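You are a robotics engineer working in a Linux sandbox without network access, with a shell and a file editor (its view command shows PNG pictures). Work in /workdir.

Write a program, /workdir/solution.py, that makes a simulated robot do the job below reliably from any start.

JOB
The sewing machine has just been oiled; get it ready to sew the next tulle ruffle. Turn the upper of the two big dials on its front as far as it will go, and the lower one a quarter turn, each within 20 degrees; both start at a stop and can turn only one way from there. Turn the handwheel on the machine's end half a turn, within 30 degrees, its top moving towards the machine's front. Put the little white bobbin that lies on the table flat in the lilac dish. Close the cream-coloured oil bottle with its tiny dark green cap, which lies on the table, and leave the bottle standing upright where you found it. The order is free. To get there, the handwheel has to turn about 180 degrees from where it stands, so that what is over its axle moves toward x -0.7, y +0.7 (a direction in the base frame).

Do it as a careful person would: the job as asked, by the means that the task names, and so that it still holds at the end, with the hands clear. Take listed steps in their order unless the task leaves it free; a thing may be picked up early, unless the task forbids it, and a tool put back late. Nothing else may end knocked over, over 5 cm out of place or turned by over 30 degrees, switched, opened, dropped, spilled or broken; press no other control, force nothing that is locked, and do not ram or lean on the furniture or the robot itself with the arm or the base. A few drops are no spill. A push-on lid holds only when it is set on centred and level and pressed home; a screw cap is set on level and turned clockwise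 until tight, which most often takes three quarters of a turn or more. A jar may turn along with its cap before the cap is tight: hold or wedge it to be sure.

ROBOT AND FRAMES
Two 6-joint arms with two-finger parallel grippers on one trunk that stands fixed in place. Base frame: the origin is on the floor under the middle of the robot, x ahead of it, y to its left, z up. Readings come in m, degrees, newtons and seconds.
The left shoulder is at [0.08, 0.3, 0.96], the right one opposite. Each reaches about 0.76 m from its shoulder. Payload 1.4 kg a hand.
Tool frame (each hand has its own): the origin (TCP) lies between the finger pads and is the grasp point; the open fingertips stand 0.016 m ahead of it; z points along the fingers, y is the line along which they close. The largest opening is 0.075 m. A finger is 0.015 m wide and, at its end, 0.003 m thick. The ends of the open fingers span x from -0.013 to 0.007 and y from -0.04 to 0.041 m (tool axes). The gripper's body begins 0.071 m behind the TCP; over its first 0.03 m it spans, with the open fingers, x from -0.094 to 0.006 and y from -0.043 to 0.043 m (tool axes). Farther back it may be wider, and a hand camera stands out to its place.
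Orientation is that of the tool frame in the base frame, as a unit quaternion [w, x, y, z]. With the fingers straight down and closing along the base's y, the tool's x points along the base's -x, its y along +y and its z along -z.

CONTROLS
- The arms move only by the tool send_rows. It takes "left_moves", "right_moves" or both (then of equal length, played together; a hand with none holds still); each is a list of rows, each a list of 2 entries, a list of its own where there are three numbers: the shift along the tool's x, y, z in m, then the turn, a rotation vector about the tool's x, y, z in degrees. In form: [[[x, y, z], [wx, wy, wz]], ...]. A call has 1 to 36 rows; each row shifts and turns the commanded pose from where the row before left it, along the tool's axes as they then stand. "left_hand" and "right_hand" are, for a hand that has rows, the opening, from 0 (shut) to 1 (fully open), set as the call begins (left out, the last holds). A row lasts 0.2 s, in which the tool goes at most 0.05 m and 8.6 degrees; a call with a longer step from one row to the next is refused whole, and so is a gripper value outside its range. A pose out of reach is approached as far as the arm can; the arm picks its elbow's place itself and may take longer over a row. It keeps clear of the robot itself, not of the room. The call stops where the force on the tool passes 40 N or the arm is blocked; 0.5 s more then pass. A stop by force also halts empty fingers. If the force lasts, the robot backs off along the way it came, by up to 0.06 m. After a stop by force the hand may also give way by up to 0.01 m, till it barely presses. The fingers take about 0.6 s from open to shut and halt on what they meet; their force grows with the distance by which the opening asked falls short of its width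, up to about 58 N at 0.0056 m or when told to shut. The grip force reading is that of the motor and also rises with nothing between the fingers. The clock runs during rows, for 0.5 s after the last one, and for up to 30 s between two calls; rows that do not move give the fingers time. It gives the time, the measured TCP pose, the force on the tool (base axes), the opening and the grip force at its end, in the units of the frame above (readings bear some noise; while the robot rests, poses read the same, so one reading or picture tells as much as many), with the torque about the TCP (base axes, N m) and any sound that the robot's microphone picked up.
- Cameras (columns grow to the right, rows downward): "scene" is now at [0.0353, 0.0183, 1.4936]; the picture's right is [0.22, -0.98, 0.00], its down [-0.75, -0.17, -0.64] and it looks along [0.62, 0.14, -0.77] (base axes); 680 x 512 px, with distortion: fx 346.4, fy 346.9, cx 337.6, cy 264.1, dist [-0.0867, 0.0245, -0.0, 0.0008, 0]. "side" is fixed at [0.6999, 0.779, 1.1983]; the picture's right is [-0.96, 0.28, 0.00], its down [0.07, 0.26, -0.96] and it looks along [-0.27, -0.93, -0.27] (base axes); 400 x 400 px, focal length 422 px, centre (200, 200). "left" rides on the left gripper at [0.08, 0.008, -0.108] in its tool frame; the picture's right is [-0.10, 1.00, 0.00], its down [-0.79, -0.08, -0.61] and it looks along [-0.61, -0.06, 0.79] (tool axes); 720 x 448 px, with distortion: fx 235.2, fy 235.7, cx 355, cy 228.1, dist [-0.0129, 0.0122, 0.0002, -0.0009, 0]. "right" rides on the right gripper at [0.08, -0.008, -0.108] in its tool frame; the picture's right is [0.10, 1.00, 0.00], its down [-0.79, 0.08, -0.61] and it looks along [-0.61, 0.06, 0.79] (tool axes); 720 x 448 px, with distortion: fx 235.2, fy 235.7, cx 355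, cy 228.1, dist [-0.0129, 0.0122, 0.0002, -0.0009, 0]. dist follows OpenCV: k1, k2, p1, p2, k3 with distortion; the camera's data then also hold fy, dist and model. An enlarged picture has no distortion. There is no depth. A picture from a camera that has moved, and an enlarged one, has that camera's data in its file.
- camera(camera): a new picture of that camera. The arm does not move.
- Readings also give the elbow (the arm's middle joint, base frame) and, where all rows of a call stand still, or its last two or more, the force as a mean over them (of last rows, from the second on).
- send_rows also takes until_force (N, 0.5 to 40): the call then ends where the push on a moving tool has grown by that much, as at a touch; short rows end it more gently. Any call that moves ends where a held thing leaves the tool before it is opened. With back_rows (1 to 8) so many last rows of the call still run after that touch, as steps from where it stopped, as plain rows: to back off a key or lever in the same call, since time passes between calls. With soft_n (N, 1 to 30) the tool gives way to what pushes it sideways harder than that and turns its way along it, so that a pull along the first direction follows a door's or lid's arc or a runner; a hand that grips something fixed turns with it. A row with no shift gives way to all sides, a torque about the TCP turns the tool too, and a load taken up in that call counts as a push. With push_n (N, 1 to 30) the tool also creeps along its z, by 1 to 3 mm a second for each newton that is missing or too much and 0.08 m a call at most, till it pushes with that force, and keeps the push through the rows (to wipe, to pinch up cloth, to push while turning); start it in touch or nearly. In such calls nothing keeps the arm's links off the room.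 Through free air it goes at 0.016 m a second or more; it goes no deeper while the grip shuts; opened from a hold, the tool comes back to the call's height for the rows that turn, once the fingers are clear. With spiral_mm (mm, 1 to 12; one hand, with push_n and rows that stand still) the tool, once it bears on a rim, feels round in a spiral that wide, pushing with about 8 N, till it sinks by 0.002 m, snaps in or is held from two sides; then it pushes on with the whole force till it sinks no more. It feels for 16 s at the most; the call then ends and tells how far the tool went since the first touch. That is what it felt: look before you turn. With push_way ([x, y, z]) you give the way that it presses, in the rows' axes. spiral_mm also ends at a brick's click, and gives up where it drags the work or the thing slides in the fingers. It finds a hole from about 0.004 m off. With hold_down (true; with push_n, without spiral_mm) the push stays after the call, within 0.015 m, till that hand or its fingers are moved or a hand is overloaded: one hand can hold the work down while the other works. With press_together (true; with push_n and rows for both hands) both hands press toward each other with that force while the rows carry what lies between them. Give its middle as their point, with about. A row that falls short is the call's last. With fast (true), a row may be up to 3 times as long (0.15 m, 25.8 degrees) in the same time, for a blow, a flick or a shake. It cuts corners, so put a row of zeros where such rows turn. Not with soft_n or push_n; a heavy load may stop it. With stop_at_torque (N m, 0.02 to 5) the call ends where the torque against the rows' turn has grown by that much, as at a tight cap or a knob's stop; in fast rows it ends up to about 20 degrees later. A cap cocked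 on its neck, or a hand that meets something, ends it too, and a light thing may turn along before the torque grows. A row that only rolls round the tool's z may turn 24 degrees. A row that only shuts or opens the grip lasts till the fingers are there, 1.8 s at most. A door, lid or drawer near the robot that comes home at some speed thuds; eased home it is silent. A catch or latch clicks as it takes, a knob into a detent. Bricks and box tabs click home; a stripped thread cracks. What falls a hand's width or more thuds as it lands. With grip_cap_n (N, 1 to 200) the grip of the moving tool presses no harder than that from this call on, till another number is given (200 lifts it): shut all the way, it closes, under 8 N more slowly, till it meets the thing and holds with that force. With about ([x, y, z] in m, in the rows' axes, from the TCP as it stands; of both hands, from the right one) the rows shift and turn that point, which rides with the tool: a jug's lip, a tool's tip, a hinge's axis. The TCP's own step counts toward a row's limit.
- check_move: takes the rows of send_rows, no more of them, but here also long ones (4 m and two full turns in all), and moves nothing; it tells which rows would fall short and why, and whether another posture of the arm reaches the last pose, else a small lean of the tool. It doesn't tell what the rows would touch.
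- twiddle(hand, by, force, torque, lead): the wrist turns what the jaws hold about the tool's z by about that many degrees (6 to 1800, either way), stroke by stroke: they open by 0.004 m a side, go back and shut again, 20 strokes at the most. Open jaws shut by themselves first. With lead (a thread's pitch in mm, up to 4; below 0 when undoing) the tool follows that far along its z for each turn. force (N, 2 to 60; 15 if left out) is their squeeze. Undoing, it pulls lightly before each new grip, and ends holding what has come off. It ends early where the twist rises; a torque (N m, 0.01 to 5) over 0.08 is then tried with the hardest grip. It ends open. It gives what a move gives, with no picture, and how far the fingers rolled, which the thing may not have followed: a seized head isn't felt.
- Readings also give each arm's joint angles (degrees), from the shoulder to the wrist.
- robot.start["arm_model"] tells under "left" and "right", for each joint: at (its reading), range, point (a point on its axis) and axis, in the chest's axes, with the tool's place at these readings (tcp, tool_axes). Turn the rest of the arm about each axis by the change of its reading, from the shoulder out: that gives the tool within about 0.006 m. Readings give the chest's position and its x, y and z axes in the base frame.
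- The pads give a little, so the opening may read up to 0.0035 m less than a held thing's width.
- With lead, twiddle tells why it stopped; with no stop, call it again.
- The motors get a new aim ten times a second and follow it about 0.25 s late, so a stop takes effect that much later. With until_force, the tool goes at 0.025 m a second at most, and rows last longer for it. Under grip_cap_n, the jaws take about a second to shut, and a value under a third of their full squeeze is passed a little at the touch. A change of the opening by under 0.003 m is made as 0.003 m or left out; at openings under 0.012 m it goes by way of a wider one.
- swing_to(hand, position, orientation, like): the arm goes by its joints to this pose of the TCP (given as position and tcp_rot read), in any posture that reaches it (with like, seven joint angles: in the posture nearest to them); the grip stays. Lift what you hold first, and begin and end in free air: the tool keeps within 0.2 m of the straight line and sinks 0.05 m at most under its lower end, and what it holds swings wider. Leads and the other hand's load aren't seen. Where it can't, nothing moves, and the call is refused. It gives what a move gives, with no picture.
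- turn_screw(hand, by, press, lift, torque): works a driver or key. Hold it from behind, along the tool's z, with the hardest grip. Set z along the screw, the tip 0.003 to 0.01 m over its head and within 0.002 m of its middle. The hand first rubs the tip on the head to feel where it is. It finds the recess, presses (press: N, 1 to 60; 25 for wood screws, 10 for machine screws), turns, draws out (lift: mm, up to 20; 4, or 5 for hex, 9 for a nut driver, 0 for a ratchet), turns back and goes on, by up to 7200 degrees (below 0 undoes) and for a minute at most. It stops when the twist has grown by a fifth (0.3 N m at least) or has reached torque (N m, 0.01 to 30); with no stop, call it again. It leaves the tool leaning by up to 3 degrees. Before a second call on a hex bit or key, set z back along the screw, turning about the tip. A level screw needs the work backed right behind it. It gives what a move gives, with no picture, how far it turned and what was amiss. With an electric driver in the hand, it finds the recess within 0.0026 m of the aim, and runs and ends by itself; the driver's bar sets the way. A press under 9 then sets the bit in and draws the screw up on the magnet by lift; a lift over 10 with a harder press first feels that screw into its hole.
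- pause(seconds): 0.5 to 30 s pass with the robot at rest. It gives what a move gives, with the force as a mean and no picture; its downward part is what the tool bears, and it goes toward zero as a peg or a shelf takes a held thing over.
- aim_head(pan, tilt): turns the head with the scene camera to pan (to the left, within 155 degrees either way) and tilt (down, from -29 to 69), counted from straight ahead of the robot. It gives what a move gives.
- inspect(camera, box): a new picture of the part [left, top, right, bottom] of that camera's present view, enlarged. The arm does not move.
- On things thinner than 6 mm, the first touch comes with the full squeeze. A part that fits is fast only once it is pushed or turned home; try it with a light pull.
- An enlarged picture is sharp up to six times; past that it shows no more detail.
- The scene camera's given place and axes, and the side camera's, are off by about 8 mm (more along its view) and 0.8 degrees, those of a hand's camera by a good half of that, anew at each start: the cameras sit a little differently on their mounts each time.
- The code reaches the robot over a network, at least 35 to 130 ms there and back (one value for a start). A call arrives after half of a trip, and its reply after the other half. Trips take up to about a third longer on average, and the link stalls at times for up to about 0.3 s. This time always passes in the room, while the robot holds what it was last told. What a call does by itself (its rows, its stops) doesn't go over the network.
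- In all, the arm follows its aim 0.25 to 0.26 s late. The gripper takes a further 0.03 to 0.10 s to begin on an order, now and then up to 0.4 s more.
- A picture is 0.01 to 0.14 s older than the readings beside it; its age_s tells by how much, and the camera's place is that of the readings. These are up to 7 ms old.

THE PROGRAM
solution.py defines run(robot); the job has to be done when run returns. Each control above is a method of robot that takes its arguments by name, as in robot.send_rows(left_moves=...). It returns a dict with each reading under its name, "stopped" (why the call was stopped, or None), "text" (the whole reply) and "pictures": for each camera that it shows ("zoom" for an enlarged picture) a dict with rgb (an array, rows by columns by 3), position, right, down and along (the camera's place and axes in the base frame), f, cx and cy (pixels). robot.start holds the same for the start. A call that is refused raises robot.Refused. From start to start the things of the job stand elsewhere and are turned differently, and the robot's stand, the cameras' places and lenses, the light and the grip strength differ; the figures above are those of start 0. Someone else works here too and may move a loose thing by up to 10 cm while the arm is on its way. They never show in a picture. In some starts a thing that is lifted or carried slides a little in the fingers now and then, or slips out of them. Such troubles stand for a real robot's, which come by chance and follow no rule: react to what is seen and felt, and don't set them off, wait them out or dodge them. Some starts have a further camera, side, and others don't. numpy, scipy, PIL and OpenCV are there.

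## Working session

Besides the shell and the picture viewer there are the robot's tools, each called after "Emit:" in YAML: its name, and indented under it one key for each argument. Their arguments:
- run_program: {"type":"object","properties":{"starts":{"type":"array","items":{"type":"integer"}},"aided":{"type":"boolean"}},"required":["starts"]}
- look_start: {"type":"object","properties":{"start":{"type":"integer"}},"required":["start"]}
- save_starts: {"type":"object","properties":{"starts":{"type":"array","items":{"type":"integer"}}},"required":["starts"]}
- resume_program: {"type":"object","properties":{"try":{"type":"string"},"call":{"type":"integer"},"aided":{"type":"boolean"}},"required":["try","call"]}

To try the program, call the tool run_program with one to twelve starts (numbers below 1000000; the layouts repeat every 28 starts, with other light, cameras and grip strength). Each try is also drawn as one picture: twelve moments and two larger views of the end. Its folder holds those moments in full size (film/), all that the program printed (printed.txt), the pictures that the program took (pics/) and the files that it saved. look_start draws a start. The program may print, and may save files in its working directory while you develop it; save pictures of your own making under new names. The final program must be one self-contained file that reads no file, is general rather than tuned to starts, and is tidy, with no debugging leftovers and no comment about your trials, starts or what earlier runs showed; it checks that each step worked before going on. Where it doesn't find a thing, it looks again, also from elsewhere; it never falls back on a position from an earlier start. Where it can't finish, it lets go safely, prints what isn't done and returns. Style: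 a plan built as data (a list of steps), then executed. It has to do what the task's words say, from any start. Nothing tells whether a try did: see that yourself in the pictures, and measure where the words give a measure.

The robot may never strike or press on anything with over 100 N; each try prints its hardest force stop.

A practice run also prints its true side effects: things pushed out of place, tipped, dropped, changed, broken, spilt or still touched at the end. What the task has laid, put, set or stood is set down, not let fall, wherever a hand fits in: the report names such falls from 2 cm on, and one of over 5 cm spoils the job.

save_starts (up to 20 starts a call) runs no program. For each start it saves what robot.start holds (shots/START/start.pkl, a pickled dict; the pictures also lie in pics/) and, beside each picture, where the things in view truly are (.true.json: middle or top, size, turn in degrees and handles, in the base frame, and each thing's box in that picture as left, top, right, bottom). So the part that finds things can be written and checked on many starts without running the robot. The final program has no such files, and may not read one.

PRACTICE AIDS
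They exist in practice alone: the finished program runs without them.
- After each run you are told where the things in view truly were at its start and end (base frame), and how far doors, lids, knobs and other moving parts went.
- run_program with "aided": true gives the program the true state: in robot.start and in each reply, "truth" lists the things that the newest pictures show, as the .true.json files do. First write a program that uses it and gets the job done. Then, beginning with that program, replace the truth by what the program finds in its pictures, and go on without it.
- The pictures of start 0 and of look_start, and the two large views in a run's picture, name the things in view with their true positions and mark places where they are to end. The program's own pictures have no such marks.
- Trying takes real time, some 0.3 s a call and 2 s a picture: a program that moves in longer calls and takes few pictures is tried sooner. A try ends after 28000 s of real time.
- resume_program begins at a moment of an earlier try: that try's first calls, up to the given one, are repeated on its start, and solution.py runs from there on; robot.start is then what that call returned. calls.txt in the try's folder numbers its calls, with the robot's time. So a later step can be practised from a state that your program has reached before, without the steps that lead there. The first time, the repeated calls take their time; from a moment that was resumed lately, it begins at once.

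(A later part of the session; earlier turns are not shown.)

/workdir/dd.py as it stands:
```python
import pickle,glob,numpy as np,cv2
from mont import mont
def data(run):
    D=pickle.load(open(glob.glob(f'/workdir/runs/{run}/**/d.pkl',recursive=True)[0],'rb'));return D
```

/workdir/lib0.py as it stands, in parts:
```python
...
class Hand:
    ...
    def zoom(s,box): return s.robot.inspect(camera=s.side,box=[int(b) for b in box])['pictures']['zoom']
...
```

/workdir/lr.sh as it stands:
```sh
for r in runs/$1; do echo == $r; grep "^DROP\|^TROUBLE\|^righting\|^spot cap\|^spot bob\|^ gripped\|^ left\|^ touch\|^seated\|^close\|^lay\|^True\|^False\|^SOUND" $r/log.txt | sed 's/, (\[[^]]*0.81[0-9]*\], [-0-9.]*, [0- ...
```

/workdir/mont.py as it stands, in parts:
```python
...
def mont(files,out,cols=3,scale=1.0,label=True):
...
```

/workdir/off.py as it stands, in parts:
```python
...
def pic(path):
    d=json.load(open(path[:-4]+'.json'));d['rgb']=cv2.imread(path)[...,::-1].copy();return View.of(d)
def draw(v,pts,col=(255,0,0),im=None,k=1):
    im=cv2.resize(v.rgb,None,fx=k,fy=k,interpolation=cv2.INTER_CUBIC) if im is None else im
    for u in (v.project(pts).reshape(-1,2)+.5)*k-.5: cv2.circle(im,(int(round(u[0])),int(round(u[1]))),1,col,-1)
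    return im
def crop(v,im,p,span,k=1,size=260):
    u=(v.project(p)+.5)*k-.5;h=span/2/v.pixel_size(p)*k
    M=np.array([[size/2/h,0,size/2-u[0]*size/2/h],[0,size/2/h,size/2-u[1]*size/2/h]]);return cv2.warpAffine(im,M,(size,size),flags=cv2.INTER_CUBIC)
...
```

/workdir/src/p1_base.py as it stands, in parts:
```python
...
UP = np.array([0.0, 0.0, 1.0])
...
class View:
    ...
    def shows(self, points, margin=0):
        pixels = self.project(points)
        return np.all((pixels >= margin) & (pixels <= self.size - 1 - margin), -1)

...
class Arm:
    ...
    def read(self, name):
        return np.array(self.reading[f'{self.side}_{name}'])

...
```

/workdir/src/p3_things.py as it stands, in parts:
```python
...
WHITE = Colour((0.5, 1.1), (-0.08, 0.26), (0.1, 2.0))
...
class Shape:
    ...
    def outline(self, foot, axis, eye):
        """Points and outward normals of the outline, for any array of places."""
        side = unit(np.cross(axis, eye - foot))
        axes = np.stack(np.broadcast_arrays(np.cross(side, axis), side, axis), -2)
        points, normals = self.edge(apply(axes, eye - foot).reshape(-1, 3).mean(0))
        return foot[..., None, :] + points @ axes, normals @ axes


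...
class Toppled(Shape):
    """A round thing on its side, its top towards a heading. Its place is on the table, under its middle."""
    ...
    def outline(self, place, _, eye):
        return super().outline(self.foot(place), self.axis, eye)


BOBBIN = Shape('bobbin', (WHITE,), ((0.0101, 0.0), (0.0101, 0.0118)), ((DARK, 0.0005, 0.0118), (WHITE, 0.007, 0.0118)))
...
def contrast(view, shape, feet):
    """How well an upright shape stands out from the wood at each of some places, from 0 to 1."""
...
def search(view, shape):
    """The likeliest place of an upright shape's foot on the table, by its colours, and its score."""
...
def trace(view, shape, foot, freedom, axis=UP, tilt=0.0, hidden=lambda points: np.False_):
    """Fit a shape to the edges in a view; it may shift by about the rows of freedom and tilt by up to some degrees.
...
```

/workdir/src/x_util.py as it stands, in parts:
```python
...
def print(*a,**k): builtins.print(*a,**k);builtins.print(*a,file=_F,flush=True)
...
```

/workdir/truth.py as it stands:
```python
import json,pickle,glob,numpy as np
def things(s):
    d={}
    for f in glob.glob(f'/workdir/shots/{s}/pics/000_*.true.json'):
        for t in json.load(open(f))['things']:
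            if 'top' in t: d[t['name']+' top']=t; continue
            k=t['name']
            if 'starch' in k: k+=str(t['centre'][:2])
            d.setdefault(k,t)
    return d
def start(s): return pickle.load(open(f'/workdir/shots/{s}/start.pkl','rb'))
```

Emit:
run_program:
  starts: [2,24]
  aided: true

```text
start 2: the program ran to its end; ended at 161 s after 96 calls; force stops 0; side effects: none; picture: runs/047_start2/film.png
truly, at the start (base frame, m): stitch length dial middle [0.772, 0.103, 0.971], turned to 0.0 degrees (shut 0.0, open 180.0); stitch pattern dial middle [0.77, 0.101, 0.873], turned to 0.0 degrees (shut 0.0, open 180.0); handwheel middle [0.769, -0.012, 0.964], turned to 0.0 degrees (shut 0.0, open 360.0); wound bobbin middle [0.337, 0.033, 0.756], turned -56.0 degrees; lilac dish top [0.459, 0.156, 0.754], turned 53.0 degrees; machine oil bottle middle [0.4, -0.037, 0.818], turned -63.0 degrees; lilac dish middle [0.459, 0.156, 0.761], turned 53.0 degrees; starch spray bottle middle [0.627, -0.172, 0.865], turned 173.0 degrees; starch spray trigger middle [0.63, -0.15, 0.94], turned to -0.0 degrees (shut 0.0, open 22.0); gathered tulle ruffle middle [0.681, 0.338, 0.78], its own corners [[0.586, 0.308, 0.751], [0.715, 0.427, 0.786], [0.722, 0.435, 0.812], [0.605, 0.328, 0.816]], 44% lying open; starch spray bottle middle [0.709, -0.169, 0.865], turned 177.0 degrees; starch spray trigger middle [0.71, -0.148, 0.94], turned to -0.0 degrees (shut 0.0, open 22.0); sewing machine plug middle [0.272, 0.06, 0.668], turned -45.0 degrees; oil bottle cap middle [0.665, -0.085, 0.757], turned -135.0 degrees; flowered saucer middle [0.639, 0.029, 0.764], turned -135.0 degrees; power switch middle [0.746, 0.027, 0.861], turned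 to 14.0 degrees (shut -14.0, open 14.0)
truly, at the end (base frame, m): stitch length dial middle [0.772, 0.103, 0.971], turned to 0.0 degrees (shut 0.0, open 180.0); stitch pattern dial middle [0.77, 0.101, 0.873], turned to 0.0 degrees (shut 0.0, open 180.0); handwheel middle [0.769, -0.012, 0.964], turned to 0.0 degrees (shut 0.0, open 360.0); wound bobbin middle [0.268, 0.213, 0.759], turned -25.0 degrees; lilac dish top [0.459, 0.156, 0.754], turned 53.0 degrees; machine oil bottle middle [0.4, -0.037, 0.818], turned -63.0 degrees; starch spray trigger middle [0.63, -0.15, 0.94], turned to -0.0 degrees (shut 0.0, open 22.0); starch spray bottle middle [0.627, -0.172, 0.865], turned 173.0 degrees; starch spray trigger middle [0.71, -0.148, 0.94], turned to -0.0 degrees (shut 0.0, open 22.0); starch spray bottle middle [0.709, -0.169, 0.865], turned 177.0 degrees
truly, parts that move: stitch length dial turns from 0 (shut) to 180 (open) degrees: 0 at the start, 0 to 0 on the way, 0 at the end; stitch pattern dial turns from 0 (shut) to 180 (open) degrees: 0 at the start, 0 to 0 on the way, 0 at the end; handwheel turns from 0 (shut) to 360 (open) degrees: 0 at the start, 0 to 0 on the way, 0 at the end; starch spray trigger turns from 0 (shut) to 22 (open) degrees: -0 at the start, -0 to -0 on the way, -0 at the end; starch spray trigger turns from 0 (shut) to 22 (open) degrees: -0 at the start, -0 to -0 on the way, -0 at the end; power switch turns from -14 (shut) to 14 (open) degrees: 14 at the start, 14 to 14 on the way, 14 at the end; starch spray trigger turns from 0 (shut) to 22 (open) degrees: -0 at the start, -0 to -0 on the way, -0 at the end; bobbin winder slides from 0 (shut) to 8 (open) mm: 0 at the start, 0 to 0 on the way, 0 at the end
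TROUBLE the bobbin is nowhere to be seen

start 24: the program ran to its end; ended at 209 s after 138 calls; force stops 0; side effects: none; picture: runs/047_start24/film.png
truly, at the start (base frame, m): stitch length dial middle [0.772, 0.103, 0.971], turned to 0.0 degrees (shut 0.0, open 180.0); stitch pattern dial middle [0.77, 0.101, 0.873], turned to 0.0 degrees (shut 0.0, open 180.0); handwheel middle [0.769, -0.012, 0.964], turned to 0.0 degrees (shut 0.0, open 360.0); wound bobbin middle [0.327, 0.046, 0.756], turned -137.0 degrees; lilac dish top [0.412, 0.149, 0.754], turned -35.0 degrees; machine oil bottle middle [0.43, -0.007, 0.818], turned -85.0 degrees; lilac dish middle [0.412, 0.149, 0.761], turned -35.0 degrees; starch spray bottle middle [0.627, -0.172, 0.865], turned 173.0 degrees; starch spray trigger middle [0.63, -0.15, 0.94], turned to -0.0 degrees (shut 0.0, open 22.0); gathered tulle ruffle middle [0.681, 0.338, 0.78], its own corners [[0.586, 0.308, 0.751], [0.715, 0.427, 0.786], [0.722, 0.435, 0.812], [0.605, 0.328, 0.816]], 44% lying open; starch spray bottle middle [0.709, -0.169, 0.865], turned 177.0 degrees; starch spray trigger middle [0.71, -0.148, 0.94], turned to -0.0 degrees (shut 0.0, open 22.0); sewing machine plug middle [0.272, 0.06, 0.668], turned -45.0 degrees; oil bottle cap middle [0.665, -0.085, 0.757], turned -135.0 degrees; flowered saucer middle [0.639, 0.029, 0.764], turned -135.0 degrees; power switch middle [0.746, 0.027, 0.861], turned to 14.0 degrees (shut -14.0, open 14.0)
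truly, at the end (base frame, m): stitch length dial middle [0.772, 0.103, 0.971], turned to 0.0 degrees (shut 0.0, open 180.0); stitch pattern dial middle [0.77, 0.101, 0.873], turned to 0.0 degrees (shut 0.0, open 180.0); handwheel middle [0.769, -0.012, 0.964], turned to 0.0 degrees (shut 0.0, open 360.0); wound bobbin middle [0.411, 0.15, 0.76], turned 13.0 degrees; lilac dish top [0.412, 0.149, 0.754], turned -35.0 degrees; machine oil bottle middle [0.43, -0.007, 0.818], turned -85.0 degrees; starch spray trigger middle [0.63, -0.15, 0.94], turned to -0.0 degrees (shut 0.0, open 22.0); starch spray bottle middle [0.627, -0.172, 0.865], turned 173.0 degrees; starch spray trigger middle [0.71, -0.148, 0.94], turned to -0.0 degrees (shut 0.0, open 22.0); starch spray bottle middle [0.709, -0.169, 0.865], turned 177.0 degrees
truly, parts that move: stitch length dial turns from 0 (shut) to 180 (open) degrees: 0 at the start, 0 to 0 on the way, 0 at the end; stitch pattern dial turns from 0 (shut) to 180 (open) degrees: 0 at the start, 0 to 0 on the way, 0 at the end; handwheel turns from 0 (shut) to 360 (open) degrees: 0 at the start, 0 to 0 on the way, 0 at the end; starch spray trigger turns from 0 (shut) to 22 (open) degrees: -0 at the start, -0 to -0 on the way, -0 at the end; starch spray trigger turns from 0 (shut) to 22 (open) degrees: -0 at the start, -0 to -0 on the way, -0 at the end; power switch turns from -14 (shut) to 14 (open) degrees: 14 at the start, 14 to 14 on the way, 14 at the end
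True
```

```bash
cd /workdir && sh lr.sh '047*' | grep -v "^ touch\|^ left" | head -60
```

```text
== runs/047_start2
spot bobbin [0.3326 0.0232 0.75 ] 0.764 0.887 0.887 0.9489 None 03_bobbin
DROP 0.016 -0.003 [0.2614 0.1891 0.75 ]
 gripped [ 8.9 0. 16. ] 0.018
DROPPED [([0.268, 0.213, 0.759], -25.0, 90)]
spot bobbin [ 0.412 -0.0617 0.75 ] 0.155 0.31 0.31 0.2397 None 07_bobbin
spot bobbin [0.6043 0.4105 0.75 ] 0.195 0.362 0.204 0.1057 100 08_bobbin
spot bobbin [ 0.5926 -0.194 0.75 ] 0.246 0.463 0.393 0.2525 250 09_bobbin
spot bobbin [0.606 0.3937 0.75 ] 0.217 0.352 0.196 0.0448 300 10_bobbin
spot bobbin [ 0.3946 -0.1166 0.75 ] 0.185 0.288 0.195 0.2249 70 11_bobbin
spot bobbin [ 0.3729 -0.0974 0.75 ] 0.203 0.23 0.16 0.1234 40 12_bobbin
spot bobbin [0.7897 0.38 0.75 ] 0.176 0.215 0.115 0.2057 50 13_bobbin
spot bobbin [ 0.4259 -0.0031 0.75 ] 0.24 0.168 0.101 0.1568 220 14_bobbin
spot bobbin [ 0.6477 -0.1732 0.75 ] 0.232 0.215 0.075 0.0634 260 15_bobbin
spot bobbin [ 0.6848 -0.1711 0.75 ] 0.244 0.361 0.177 0.2031 260 16_bobbin
spot bobbin [ 0.3824 -0.0282 0.75 ] 0.211 0.316 0.263 0.0833 350 17_bobbin
TROUBLE the bobbin is nowhere to be seen
== runs/047_start24
spot bobbin [0.3357 0.0514 0.75 ] 0.706 0.843 0.843 0.9393 None 03_bobbin
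DROP 0.017 -0.005 [0.3373 0.1946 0.75 ]
 gripped [ 3. -0. 23.6] 0.02
DROPPED []
spot bobbin [0.3296 0.2144 0.75 ] 0.431 0.79 0.79 0.4578 None 07_bobbin
DROP 0.016 -0.003 [0.3423 0.3443 0.75 ]
 gripped [ 8.6 -0. 19.5] 0.02
DROPPED [([0.354, 0.314, 0.756], 39.0, 0)]
seated bobbin 0.197 12_bobbin
spot bobbin [0.3655 0.3237 0.75 ] 0.794 0.73 0.73 0.8939 None 14_bobbin
 gripped [-1. -0. 19.] 0.02
seated bobbin 0.722 24_bobbin
True
```

```bash
cd /workdir && cat > t66.py <<'E'
exec(open('/workdir/off.py').read())
P=np.array([.264,.203,.75]);ims=[]
fs=[f for f in sorted(glob.glob('runs/047_start2/pics/*zoom.png'))]
ref=None
for f in fs[-48:]:
    v=pic(f)
    if v.position[2]<1.3 or not v.shows(P,20) or v.focal[0]>1200: continue
    if len(ims)>=3: break
    print(f,v.focal)
    for h in (0,45,90,135):
        T=Toppled(**{**vars(BOBBIN),'telltales':((WHITE,0.005,0.01),)},heading=h)
        t=time.time();foot,s=search(v,T);print(' ',h,foot,round(s,2),round(time.time()-t,2))
    fits=[(trace(v,Toppled(**vars(BOBBIN),heading=h),P,np.diag([.015,.015,0])),h) for h in range(0,180,10)]
    (p,_,m),h=max(fits,key=lambda r:r[0][2]);T=Toppled(**vars(BOBBIN),heading=h)
    print('  best',p,m,h,contrast(v,T,p),contrast(v,BOBBIN,p))
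    ims.append(crop(v,draw(v,T.outline(p,UP,v.position)[0],k=4),P,.07,k=4,size=300))
mont(ims,'/tmp/m.png',3,1)
E
python t66.py
```

```text
runs/047_start2/pics/014_zoom.png [758.7 758.7]
  0 [0.3313 0.0233 0.75  ] 0.68 4.43
  45 [0.3324 0.0234 0.75  ] 0.6 4.38
  90 [0.3309 0.0274 0.75  ] 0.47 4.3
  135 [0.3335 0.0235 0.75  ] 0.58 4.29
  best [0.274  0.2143 0.75  ] 0.054048565139816374 150 0.060282186 0.045836743
runs/047_start2/pics/034_zoom.png [694. 694.]
  0 [0.3315 0.0236 0.75  ] 0.68 3.56
  45 [0.3327 0.0237 0.75  ] 0.59 3.6
  90 [0.3319 0.0192 0.75  ] 0.46 3.75
  135 [0.3327 0.0237 0.75  ] 0.56 3.79
  best [0.2703 0.2129 0.75  ] 0.04907844823395451 140 0.051559478 0.044923186
runs/047_start2/pics/068_zoom.png [1127. 1127.]
  0 [ 0.4638 -0.0547  0.75  ] 0.33 5.17
  45 [ 0.4566 -0.0415  0.75  ] 0.31 5.37
  90 [ 0.4327 -0.0686  0.75  ] 0.34 5.5
  135 [ 0.4632 -0.0569  0.75  ] 0.33 5.46
  best [0.2639 0.2031 0.75  ] 0.4282740119757352 60 0.115888946 0.00023075259
```

View /tmp/m.png

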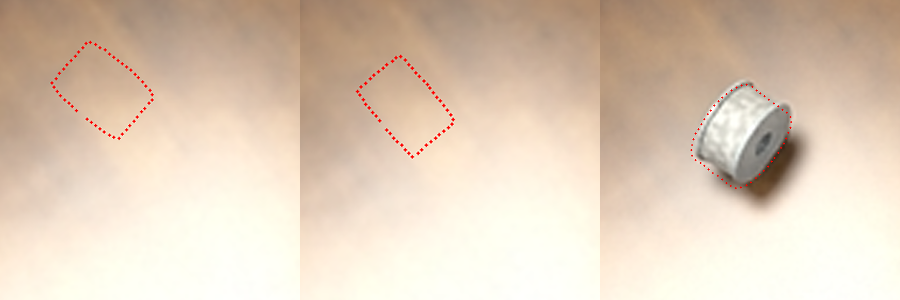

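```bash
cd /workdir && cat tidy.sh && sh tidy.sh && python scan.py; wc solution.py; awk 'length>120' solution.py | wc -l; ls old src
```

```text
cd /workdir; cat src/p[1-9]*.py | grep -v '^ *log(' > solution.py; python -m py_compile solution.py
unused def run
undefined set()
 1756  9969 83886 solution.py
0
old:
final_d.py
final_e.py
src_a
src_b
src_c
src_d
src_e
src_f0

src:
p1_base.py
p2_see.py
p3_things.py
p4_machine.py
p5_room.py
p6_bench.py
p7_knobs.py
p8_things.py
p9_plan.py
x_util.py
```

```bash
cd /workdir && sed -n 1,420p solution.py
```

```text
"""Get a freshly oiled sewing machine ready: two dials, the handwheel, a bobbin and a bottle cap.

Lengths are in metres and angles in degrees. The head camera surveys the table, the hand
cameras are registered against that survey, and every step is measured again after it is done.
"""
import heapq
from collections import defaultdict
from contextlib import contextmanager, suppress
from dataclasses import dataclass, replace
from functools import cached_property
from itertools import product

import cv2
import numpy as np
from scipy import ndimage
from scipy.optimize import least_squares
from scipy.spatial.transform import Rotation

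UP = np.array([0.0, 0.0, 1.0])
TABLE = 0.75
WORKSPACE = np.array([0.42, 0.08, TABLE])
FINGERTIP = np.array([0.0, 0.0, 0.016])
FULL_OPENING = 0.075


class Trouble(Exception):
    """A step did not go as planned; the message says what was seen or felt."""


class Stopped(Trouble):
    """The robot ended a move early."""


# ---------------------------------------------------------------- geometry

def unit(v):
    v = np.asarray(v, float)
    return v / np.linalg.norm(v, axis=-1, keepdims=True)


def turn(axis, degrees):
    """Rotation matrices about one axis, for one angle or an array of them."""
    degrees = np.asarray(degrees, float)
    vectors = degrees.reshape(-1, 1) * unit(axis)
    return Rotation.from_rotvec(vectors, degrees=True).as_matrix().reshape(degrees.shape + (3, 3))


def rotation_vector(matrix):
    flat = Rotation.from_matrix(matrix.reshape(-1, 3, 3)).as_rotvec(degrees=True)
    return flat.reshape(matrix.shape[:-1])


def rotation_matrix(vector):
    return Rotation.from_rotvec(vector, degrees=True).as_matrix()


def apply(matrices, vectors):
    return np.einsum('...ij,...j->...i', matrices, vectors)


def pointing(heading, dip, roll=0.0):
    """Tool axes for fingers that point along a heading, dipped below level, camera underneath."""
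    level = np.array([[0.0, 0.0, 1.0], [0.0, 1.0, 0.0], [-1.0, 0.0, 0.0]])
    return turn(UP, heading) @ turn([0, 1, 0], dip) @ turn([1, 0, 0], roll) @ level


def ring(radius, count=24, first=0.0, last=360.0):
    angles = np.radians(np.linspace(first, last, count, endpoint=False))
    return radius * np.stack([np.cos(angles), np.sin(angles), np.zeros(count)], -1)


def grid(*axes):
    return np.stack(np.meshgrid(*axes, indexing='ij'), -1).reshape(-1, len(axes))


def wrap(degrees):
    return (degrees + 180.0) % 360.0 - 180.0


def minimise(misses, x, slack=1.0, step=0.03):
    """Least squares from x on that gives little weight to misses beyond the slack."""
    def slopes(x):
        return np.transpose([misses(x + nudge) - misses(x - nudge) for nudge in step * np.eye(len(x))]) / (2 * step)

    return least_squares(misses, x, slopes, loss='cauchy', f_scale=slack, max_nfev=40).x


# ---------------------------------------------------------------- pictures

def blur(image, sigma):
    return cv2.GaussianBlur(np.asarray(image, np.float32), (0, 0), sigma)


@dataclass
class View:
    """A picture with its camera; the columns of axes are right, down and along."""
    rgb: np.ndarray
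    position: np.ndarray
    axes: np.ndarray
    focal: np.ndarray
    centre: np.ndarray
    distortion: np.ndarray

    @classmethod
    def of(cls, picture):
        axes = np.array([picture[name] for name in ('right', 'down', 'along')], float).T
        return cls(np.asarray(picture['rgb']), np.array(picture['position'], float),
                   Rotation.from_matrix(axes).as_matrix(),
                   np.array([picture['f'], picture.get('fy', picture['f'])], float),
                   np.array([picture['cx'], picture['cy']], float),
                   np.array(picture.get('dist', np.zeros(5)), float))

    @property
    def size(self):
        return np.array(self.rgb.shape[1::-1])

    @cached_property
    def smooth(self):
        return blur(self.rgb, 0.7)

    @cached_property
    def wood(self):
        """The colour of the table's wood."""
        pixels = self.smooth[::3, ::3].reshape(-1, 3) + 4
        red, green, blue = pixels.T
        wood = pixels[(red > 1.2 * green) & (green > 1.2 * blue) & (red > 40)]
        return np.median(wood, 0) if len(wood) > 300 else np.percentile(pixels, 90, axis=0) * [0.68, 0.5, 0.325]

    @cached_property
    def tones(self):
        """Coolness, pinkness and lightness of each pixel, as logarithms relative to the table's wood."""
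        relative = np.log((self.smooth + 4) / self.wood)
        return (relative @ [[-1, 1, 0], [0, -2, 1], [1, 1, 0]]).astype(np.float32)

    @cached_property
    def edges(self):
        """Sharp edges as unit vectors at twice the angle of their normals; soft shading and grain give little."""
        down, right = np.gradient(blur(self.rgb, 1.0) - blur(self.rgb, 3.0), axis=(0, 1))
        power = np.sum(right ** 2 + down ** 2, -1, keepdims=True)
        return np.stack([right ** 2 - down ** 2, 2 * right * down], -1).sum(2) / (power + 4 * np.median(power) + 0.05)

    def _bend(self, xy):
        k1, k2, p1, p2, k3 = self.distortion
        x, y = xy[..., 0], xy[..., 1]
        r2 = np.minimum(x * x + y * y, 4.0)
        radial = k1 * r2 + k2 * r2 ** 2 + k3 * r2 ** 3
        return np.stack([x * radial + 2 * p1 * x * y + p2 * (r2 + 2 * x * x),
                         y * radial + p1 * (r2 + 2 * y * y) + 2 * p2 * x * y], -1)

    def project(self, points):
        local = (np.asarray(points) - self.position) @ self.axes
        xy = local[..., :2] / np.maximum(local[..., 2:], 1e-3)
        if self.distortion.any():
            xy = xy + self._bend(xy)
        return self.centre + self.focal * xy

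    def rays(self, pixels):
        seen = xy = (np.asarray(pixels, float) - self.centre) / self.focal
        for _ in range(8):
            xy = seen - self._bend(xy)
        return unit(np.concatenate([xy, np.ones_like(xy[..., :1])], -1) @ self.axes.T)

    def at_height(self, pixels, height):
        rays = self.rays(pixels)
        return self.position + rays * (height - self.position[2]) / rays[..., 2:]

    def shows(self, points, margin=0):
        pixels = self.project(points)
        return np.all((pixels >= margin) & (pixels <= self.size - 1 - margin), -1)

    def towards(self, point):
        """Two directions across the line of sight to a point, and the one along it."""
        sight = unit(point - self.position)
        sideways = unit(np.cross(sight, UP))
        return np.array([sideways, np.cross(sight, sideways), sight])

    def pixel_size(self, point):
        return (point - self.position) @ self.axes[:, 2] / self.focal[0]

    def sample(self, image, points, outside=0.0):
        """Values of an image of this view where the points appear."""
        pixels = self.project(points)
        flat = pixels.reshape(-1, 2).T[::-1]
        planes = image[..., None] if image.ndim == 2 else image
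        values = [ndimage.map_coordinates(planes[..., k], flat, np.float32, order=1, cval=outside)
                  for k in range(planes.shape[2])]
        return np.stack(values, -1).reshape(pixels.shape[:-1] + image.shape[2:])

    def moved(self, shift, rotation):
        return replace(self, position=self.position + shift, axes=rotation @ self.axes)

    def box_around(self, point, span):
        half = max(span / 2 / self.pixel_size(point), 12)
        middle = np.clip(self.project(point), 8, self.size - 8)
        corners = np.clip([middle - half, middle + half], 0, self.size)
        return [int(v) for v in corners.ravel()]


# ---------------------------------------------------------------- arms

class Arm:
    """One arm, moved in joint space.

    The cameras measure its errors: an offset between each motor's reading and its joint, and a shift
    between the robot's frame and the one the head sees. Poses given and taken are corrected for both.
    """
    JOINTS = [0, 1, 3, 4, 5, 6]
    PLAY = np.array([0.15, 0.5, 0.3, 0.15, 0.2, 0.15])
    MOST_LAG = np.array([0.8, 2.0, 2.2, 1.8, 1.2, 1.0])
    STIFFNESS = np.array([1.4, 1.4, 1.4, 0.175, 0.175, 0.175])
    MOBILITY = np.array([1.0, 0.5, 1.0, 1.5, 1.0, 0.3])
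    DOUBT = np.array([0.7, 0.7, 0.7, 2.0, 2.0, 2.0, 0.012, 0.012, 0.012])

    def __init__(self, robot, side):
        self.robot, self.side, self.reading = robot, side, robot.start
        model = robot.start['arm_model'][side]
        chest = np.array(robot.start['chest position'])
        self.zero = np.array(model['at'])[self.JOINTS]
        self.limits = np.array(model['range'])[self.JOINTS]
        self.pivots = np.array(model['point'])[self.JOINTS] + chest
        self.spindles = unit(np.array(model['axis'])[self.JOINTS])
        self.tcp = np.array(model['tcp']) + chest
        self.tool = Rotation.from_matrix(np.array(model['tool_axes']).T).as_matrix()
        self.offset, self.shift = np.zeros(6), np.zeros(3)
        self.aim = self.motors
        point, axes = self.forward(self.aim)
        camera = View.of(robot.start['pictures'][side])
        self.mount = replace(camera, position=(camera.position - point) @ axes, axes=axes.T @ camera.axes)
        self.mount_error = np.zeros(3)

    def chain(self, joints):
        """Tool point, tool axes, joint pivots and joint spindles for any array of joint angles."""
        joints = np.asarray(joints, float)
        axes, shift = np.eye(3), np.broadcast_to(self.shift, joints.shape[:-1] + (3,))
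        pivots, spindles = [], []
        for k in range(6):
            pivots.append(apply(axes, self.pivots[k]) + shift)
            spindles.append(np.broadcast_to(apply(axes, self.spindles[k]), shift.shape))
            axes = axes @ turn(self.spindles[k], joints[..., k] - self.zero[k])
            shift = pivots[k] - apply(axes, self.pivots[k])
        return apply(axes, self.tcp) + shift, axes @ self.tool, np.stack(pivots, -2), np.stack(spindles, -2)

    def forward(self, joints):
        return self.chain(joints)[:2]

    def linearise(self, joints, point, axes):
        """The Jacobian (per degree) and the remaining shift and turn (radians) to a pose."""
        at, facing, pivots, spindles = self.chain(joints)
        columns = np.concatenate([np.cross(spindles, at[..., None, :] - pivots), spindles], -1)
        twist = np.radians(rotation_vector(axes @ np.swapaxes(facing, -1, -2)))
        return np.radians(np.swapaxes(columns, -1, -2)), np.concatenate([point - at, twist], -1)

    def inverse(self, point, axes, seed=None):
        """Joint angles for any array of poses, and whether each is reached with room to spare."""
        shape = np.broadcast_shapes(np.shape(point)[:-1], np.shape(axes)[:-2])
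        joints = np.broadcast_to([0, 25, 100, 0, 90, 0] if seed is None else seed, shape + (6,))
        scale = np.array([1, 1, 1, 0.2, 0.2, 0.2])
        for _ in range(25):
            jacobian, error = self.linearise(joints, point, axes)
            jacobian, error = jacobian * scale[:, None], error * scale
            miss = np.linalg.norm(error, axis=-1)
            if miss.max() < 2e-5:
                break
            across = np.swapaxes(jacobian, -1, -2)
            step = np.linalg.solve(across @ jacobian + 2e-8 * np.eye(6), across @ error[..., None])[..., 0]
            step /= np.maximum(1, np.abs(step).max(-1, keepdims=True) / 25)
            joints = np.clip(joints + step, *(self.limits.T + self.offset))
        return joints, (miss < 5e-4) & self.allowed(joints)

    def allowed(self, joints, slack=0.0):
        """Whether postures keep off the joint limits and the stretched elbow and folded wrist."""
        low = np.maximum(self.limits[:, 0] + 3, [-180, -180, 30, -180, 14, -180])
        high = np.minimum(self.limits[:, 1] - 3, [180, 180, 165, 180, 166, 180])
        motors = joints - self.offset
        return np.all((motors >= low - slack) & (motors <= high + slack), -1)

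    def stretch(self, joints, easy):
        """By how many degrees the elbow is straighter than an easy bend; a straight arm is unsteady."""
        return np.maximum(easy - (joints - self.offset)[..., 2], 0)

    def read(self, name):
        return np.array(self.reading[f'{self.side}_{name}'])

    @property
    def motors(self):
        """The motors' angles, refined with the finer reading of the tool's pose."""
        joints = self.read('joint angles')[self.JOINTS]
        axes = Rotation.from_quat(np.roll(self.read('tcp_rot'), -1)).as_matrix()
        jacobian, error = self.linearise(joints, self.read('position') + self.shift, axes)
        weight = 1 / np.array([5e-5, 5e-5, 5e-5, 1e-3, 1e-3, 1e-3])
        system = np.vstack([jacobian * weight[:, None], np.eye(6) / 0.03])
        return joints + np.linalg.lstsq(system, np.r_[error * weight, np.zeros(6)], rcond=None)[0]

    @property
    def joints(self):
        return self.motors + self.offset

    @property
    def point(self):
        return self.forward(self.joints)[0]

    @property
    def axes(self):
        return self.forward(self.joints)[1]

    @property
    def width(self):
        return float(self.read('gripper_width'))

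    def anchor(self):
        """Set the commanded pose to where the tool is, so that it is known exactly."""
        self.aim = self.motors
        point, axes = self.forward(self.aim)
        self.reading = self.robot.swing_to(
            hand=self.side, position=(point - self.shift).tolist(), like=self.read('joint angles').tolist(),
            orientation=np.roll(Rotation.from_matrix(axes).as_quat(), 1).tolist())

    def command(self, aims, opening=None, **options):
        """Send one row for each set of motor angles."""
        for first in range(0, len(aims), 36):
            points, axes = self.forward(np.vstack([self.aim, aims[first:first + 36]]))
            back = np.swapaxes(axes[:-1], -1, -2)
            rows = np.stack([apply(back, np.diff(points, axis=0)), rotation_vector(back @ axes[1:])], 1)
            options[f'{self.side}_moves'] = rows.tolist()
            if opening is not None:
                options[f'{self.side}_hand'] = float(np.clip(opening / FULL_OPENING, 0, 1))
            self.reading = self.robot.send_rows(**options)
            self.aim = np.array(aims[first:first + 36][-1])
            if self.reading['stopped']:
                reason = self.reading['stopped']
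                self.anchor()
                raise Stopped(f'the {self.side} arm was stopped ({reason})')

    def steer(self, aims, speed=0.2, **options):
        """Run through a list of motor angles at an even pace that eases in and out."""
        aims = np.vstack([self.aim, aims])
        dense = np.concatenate([np.linspace(a, b, 8, endpoint=False) for a, b in zip(aims, aims[1:])] + [aims[-1:]])
        points, axes = self.forward(dense)
        twist = np.linalg.norm(rotation_vector(np.swapaxes(axes[:-1], -1, -2) @ axes[1:]), axis=-1)
        effort = np.max([np.linalg.norm(np.diff(points, axis=0), axis=-1), twist * 0.0055,
                         np.abs(np.diff(dense, axis=0)).max(-1) * 0.004], 0)
        rows = np.r_[0, np.cumsum(effort + 1e-9)] / (0.2 * speed)
        pace = np.r_[0.5, np.ones(max(int(np.ceil(rows[-1] - 1)), 0)), 0.4, 0.1]
        marks = np.cumsum(pace) / pace.sum() * rows[-1]
        self.command(np.stack([np.interp(marks, rows, column) for column in dense.T], -1), **options)

    def follow(self, path, speed=0.2, **options):
        """Follow true joint angles, leading each motor by the play in its joint."""
        path = np.atleast_2d(path) - self.offset
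        steps = np.diff(np.vstack([self.motors, path]), axis=0)
        lead, aims = self.aim - self.motors, []
        for target, step in zip(path, steps):
            lead = np.clip(lead + 4 * step, -self.PLAY, self.PLAY)
            aims.append(target + lead)
        self.steer(aims, speed, **options)

    def trail(self, points, axes):
        """Joint angles along a run of close poses, each solved from the one before."""
        path = [self.joints]
        for point, facing in zip(points, axes):
            joints, _ = self.inverse(point, facing, path[-1])
            if (np.linalg.norm(self.forward(joints)[0] - point) > 0.003 or np.abs(joints - path[-1]).max() > 25
                    or not self.allowed(joints, slack=10)):
                raise Trouble(f'the {self.side} arm cannot reach {np.round(point, 3)}')
            path.append(joints)
        return np.array(path[1:])

    def line(self, point, axes=None):
        """Joint angles along the straight line from the present pose to another."""
        start, facing = self.forward(self.joints)
        twist = rotation_vector((facing if axes is None else axes) @ facing.T)
        count = int(max(np.linalg.norm(point - start) / 0.01, np.linalg.norm(twist) / 5)) + 1
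        share = np.arange(1, count + 1)[:, None] / count
        return self.trail(start + share * (point - start), rotation_matrix(share * twist) @ facing)

    def slide(self, point, axes=None, speed=0.08, **options):
        self.follow(self.line(point, axes), speed, **options)

    def settle(self, point, tolerance=0.001, tries=8):
        """Creep onto a point, favouring the joints that have the least play to take up, and never pressing hard."""
        for _ in range(tries):
            jacobian, error = self.linearise(self.joints, point, self.axes)
            if np.linalg.norm(error[:3]) < tolerance:
                break
            before, mobility = self.motors, self.MOBILITY
            for _ in range(3):
                step = mobility * (np.linalg.pinv(jacobian[:3] * mobility) @ error[:3])
                slack = np.maximum(self.PLAY - np.sign(step) * (self.aim - before), 0)
                mobility = self.MOBILITY / (1 + slack / 0.4)
            aim = self.aim + step + np.sign(step) * np.minimum(slack, 5 * np.abs(step))
            aim = np.clip(aim, before - self.MOST_LAG, before + self.MOST_LAG)
            self.command([(self.aim + aim) / 2, aim, aim])
        return point - self.point

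    def bearing(self, joints, force, tip):
        """Motor angles at which a point of the tool, held in this posture, pushes with a force."""
        point, axes, pivots, spindles = self.chain(joints)
        torques = np.cross(spindles, point + axes @ tip - pivots) @ force
        return joints - self.offset + torques / self.STIFFNESS

    def grip(self, opening, force=None):
        """Set the opening and wait for the fingers."""
        options = {} if force is None else {'grip_cap_n': force}
        self.command([self.aim] * 5, opening, **options)

    def expected_view(self, joints=None):
        point, axes = self.forward(self.joints if joints is None else joints)
        return replace(self.mount, position=point + axes @ (self.mount.position + self.mount_error),
                       axes=axes @ self.mount.axes)

    def look(self, point=None, span=None):
        """A picture from the hand, enlarged around a point if one is given, with its true camera."""
        if point is None:
            picture = self.robot.camera(camera=self.side)['pictures'][self.side]
        else:
            box = self.expected_view().box_around(point, span)
            picture = self.robot.inspect(camera=self.side, box=box)['pictures']['zoom']
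        view = View.of(picture)
        (read_point, read_axes), (point, axes) = self.forward(self.motors), self.forward(self.joints)
        place = (view.position + self.shift - read_point) @ read_axes + self.mount_error
```

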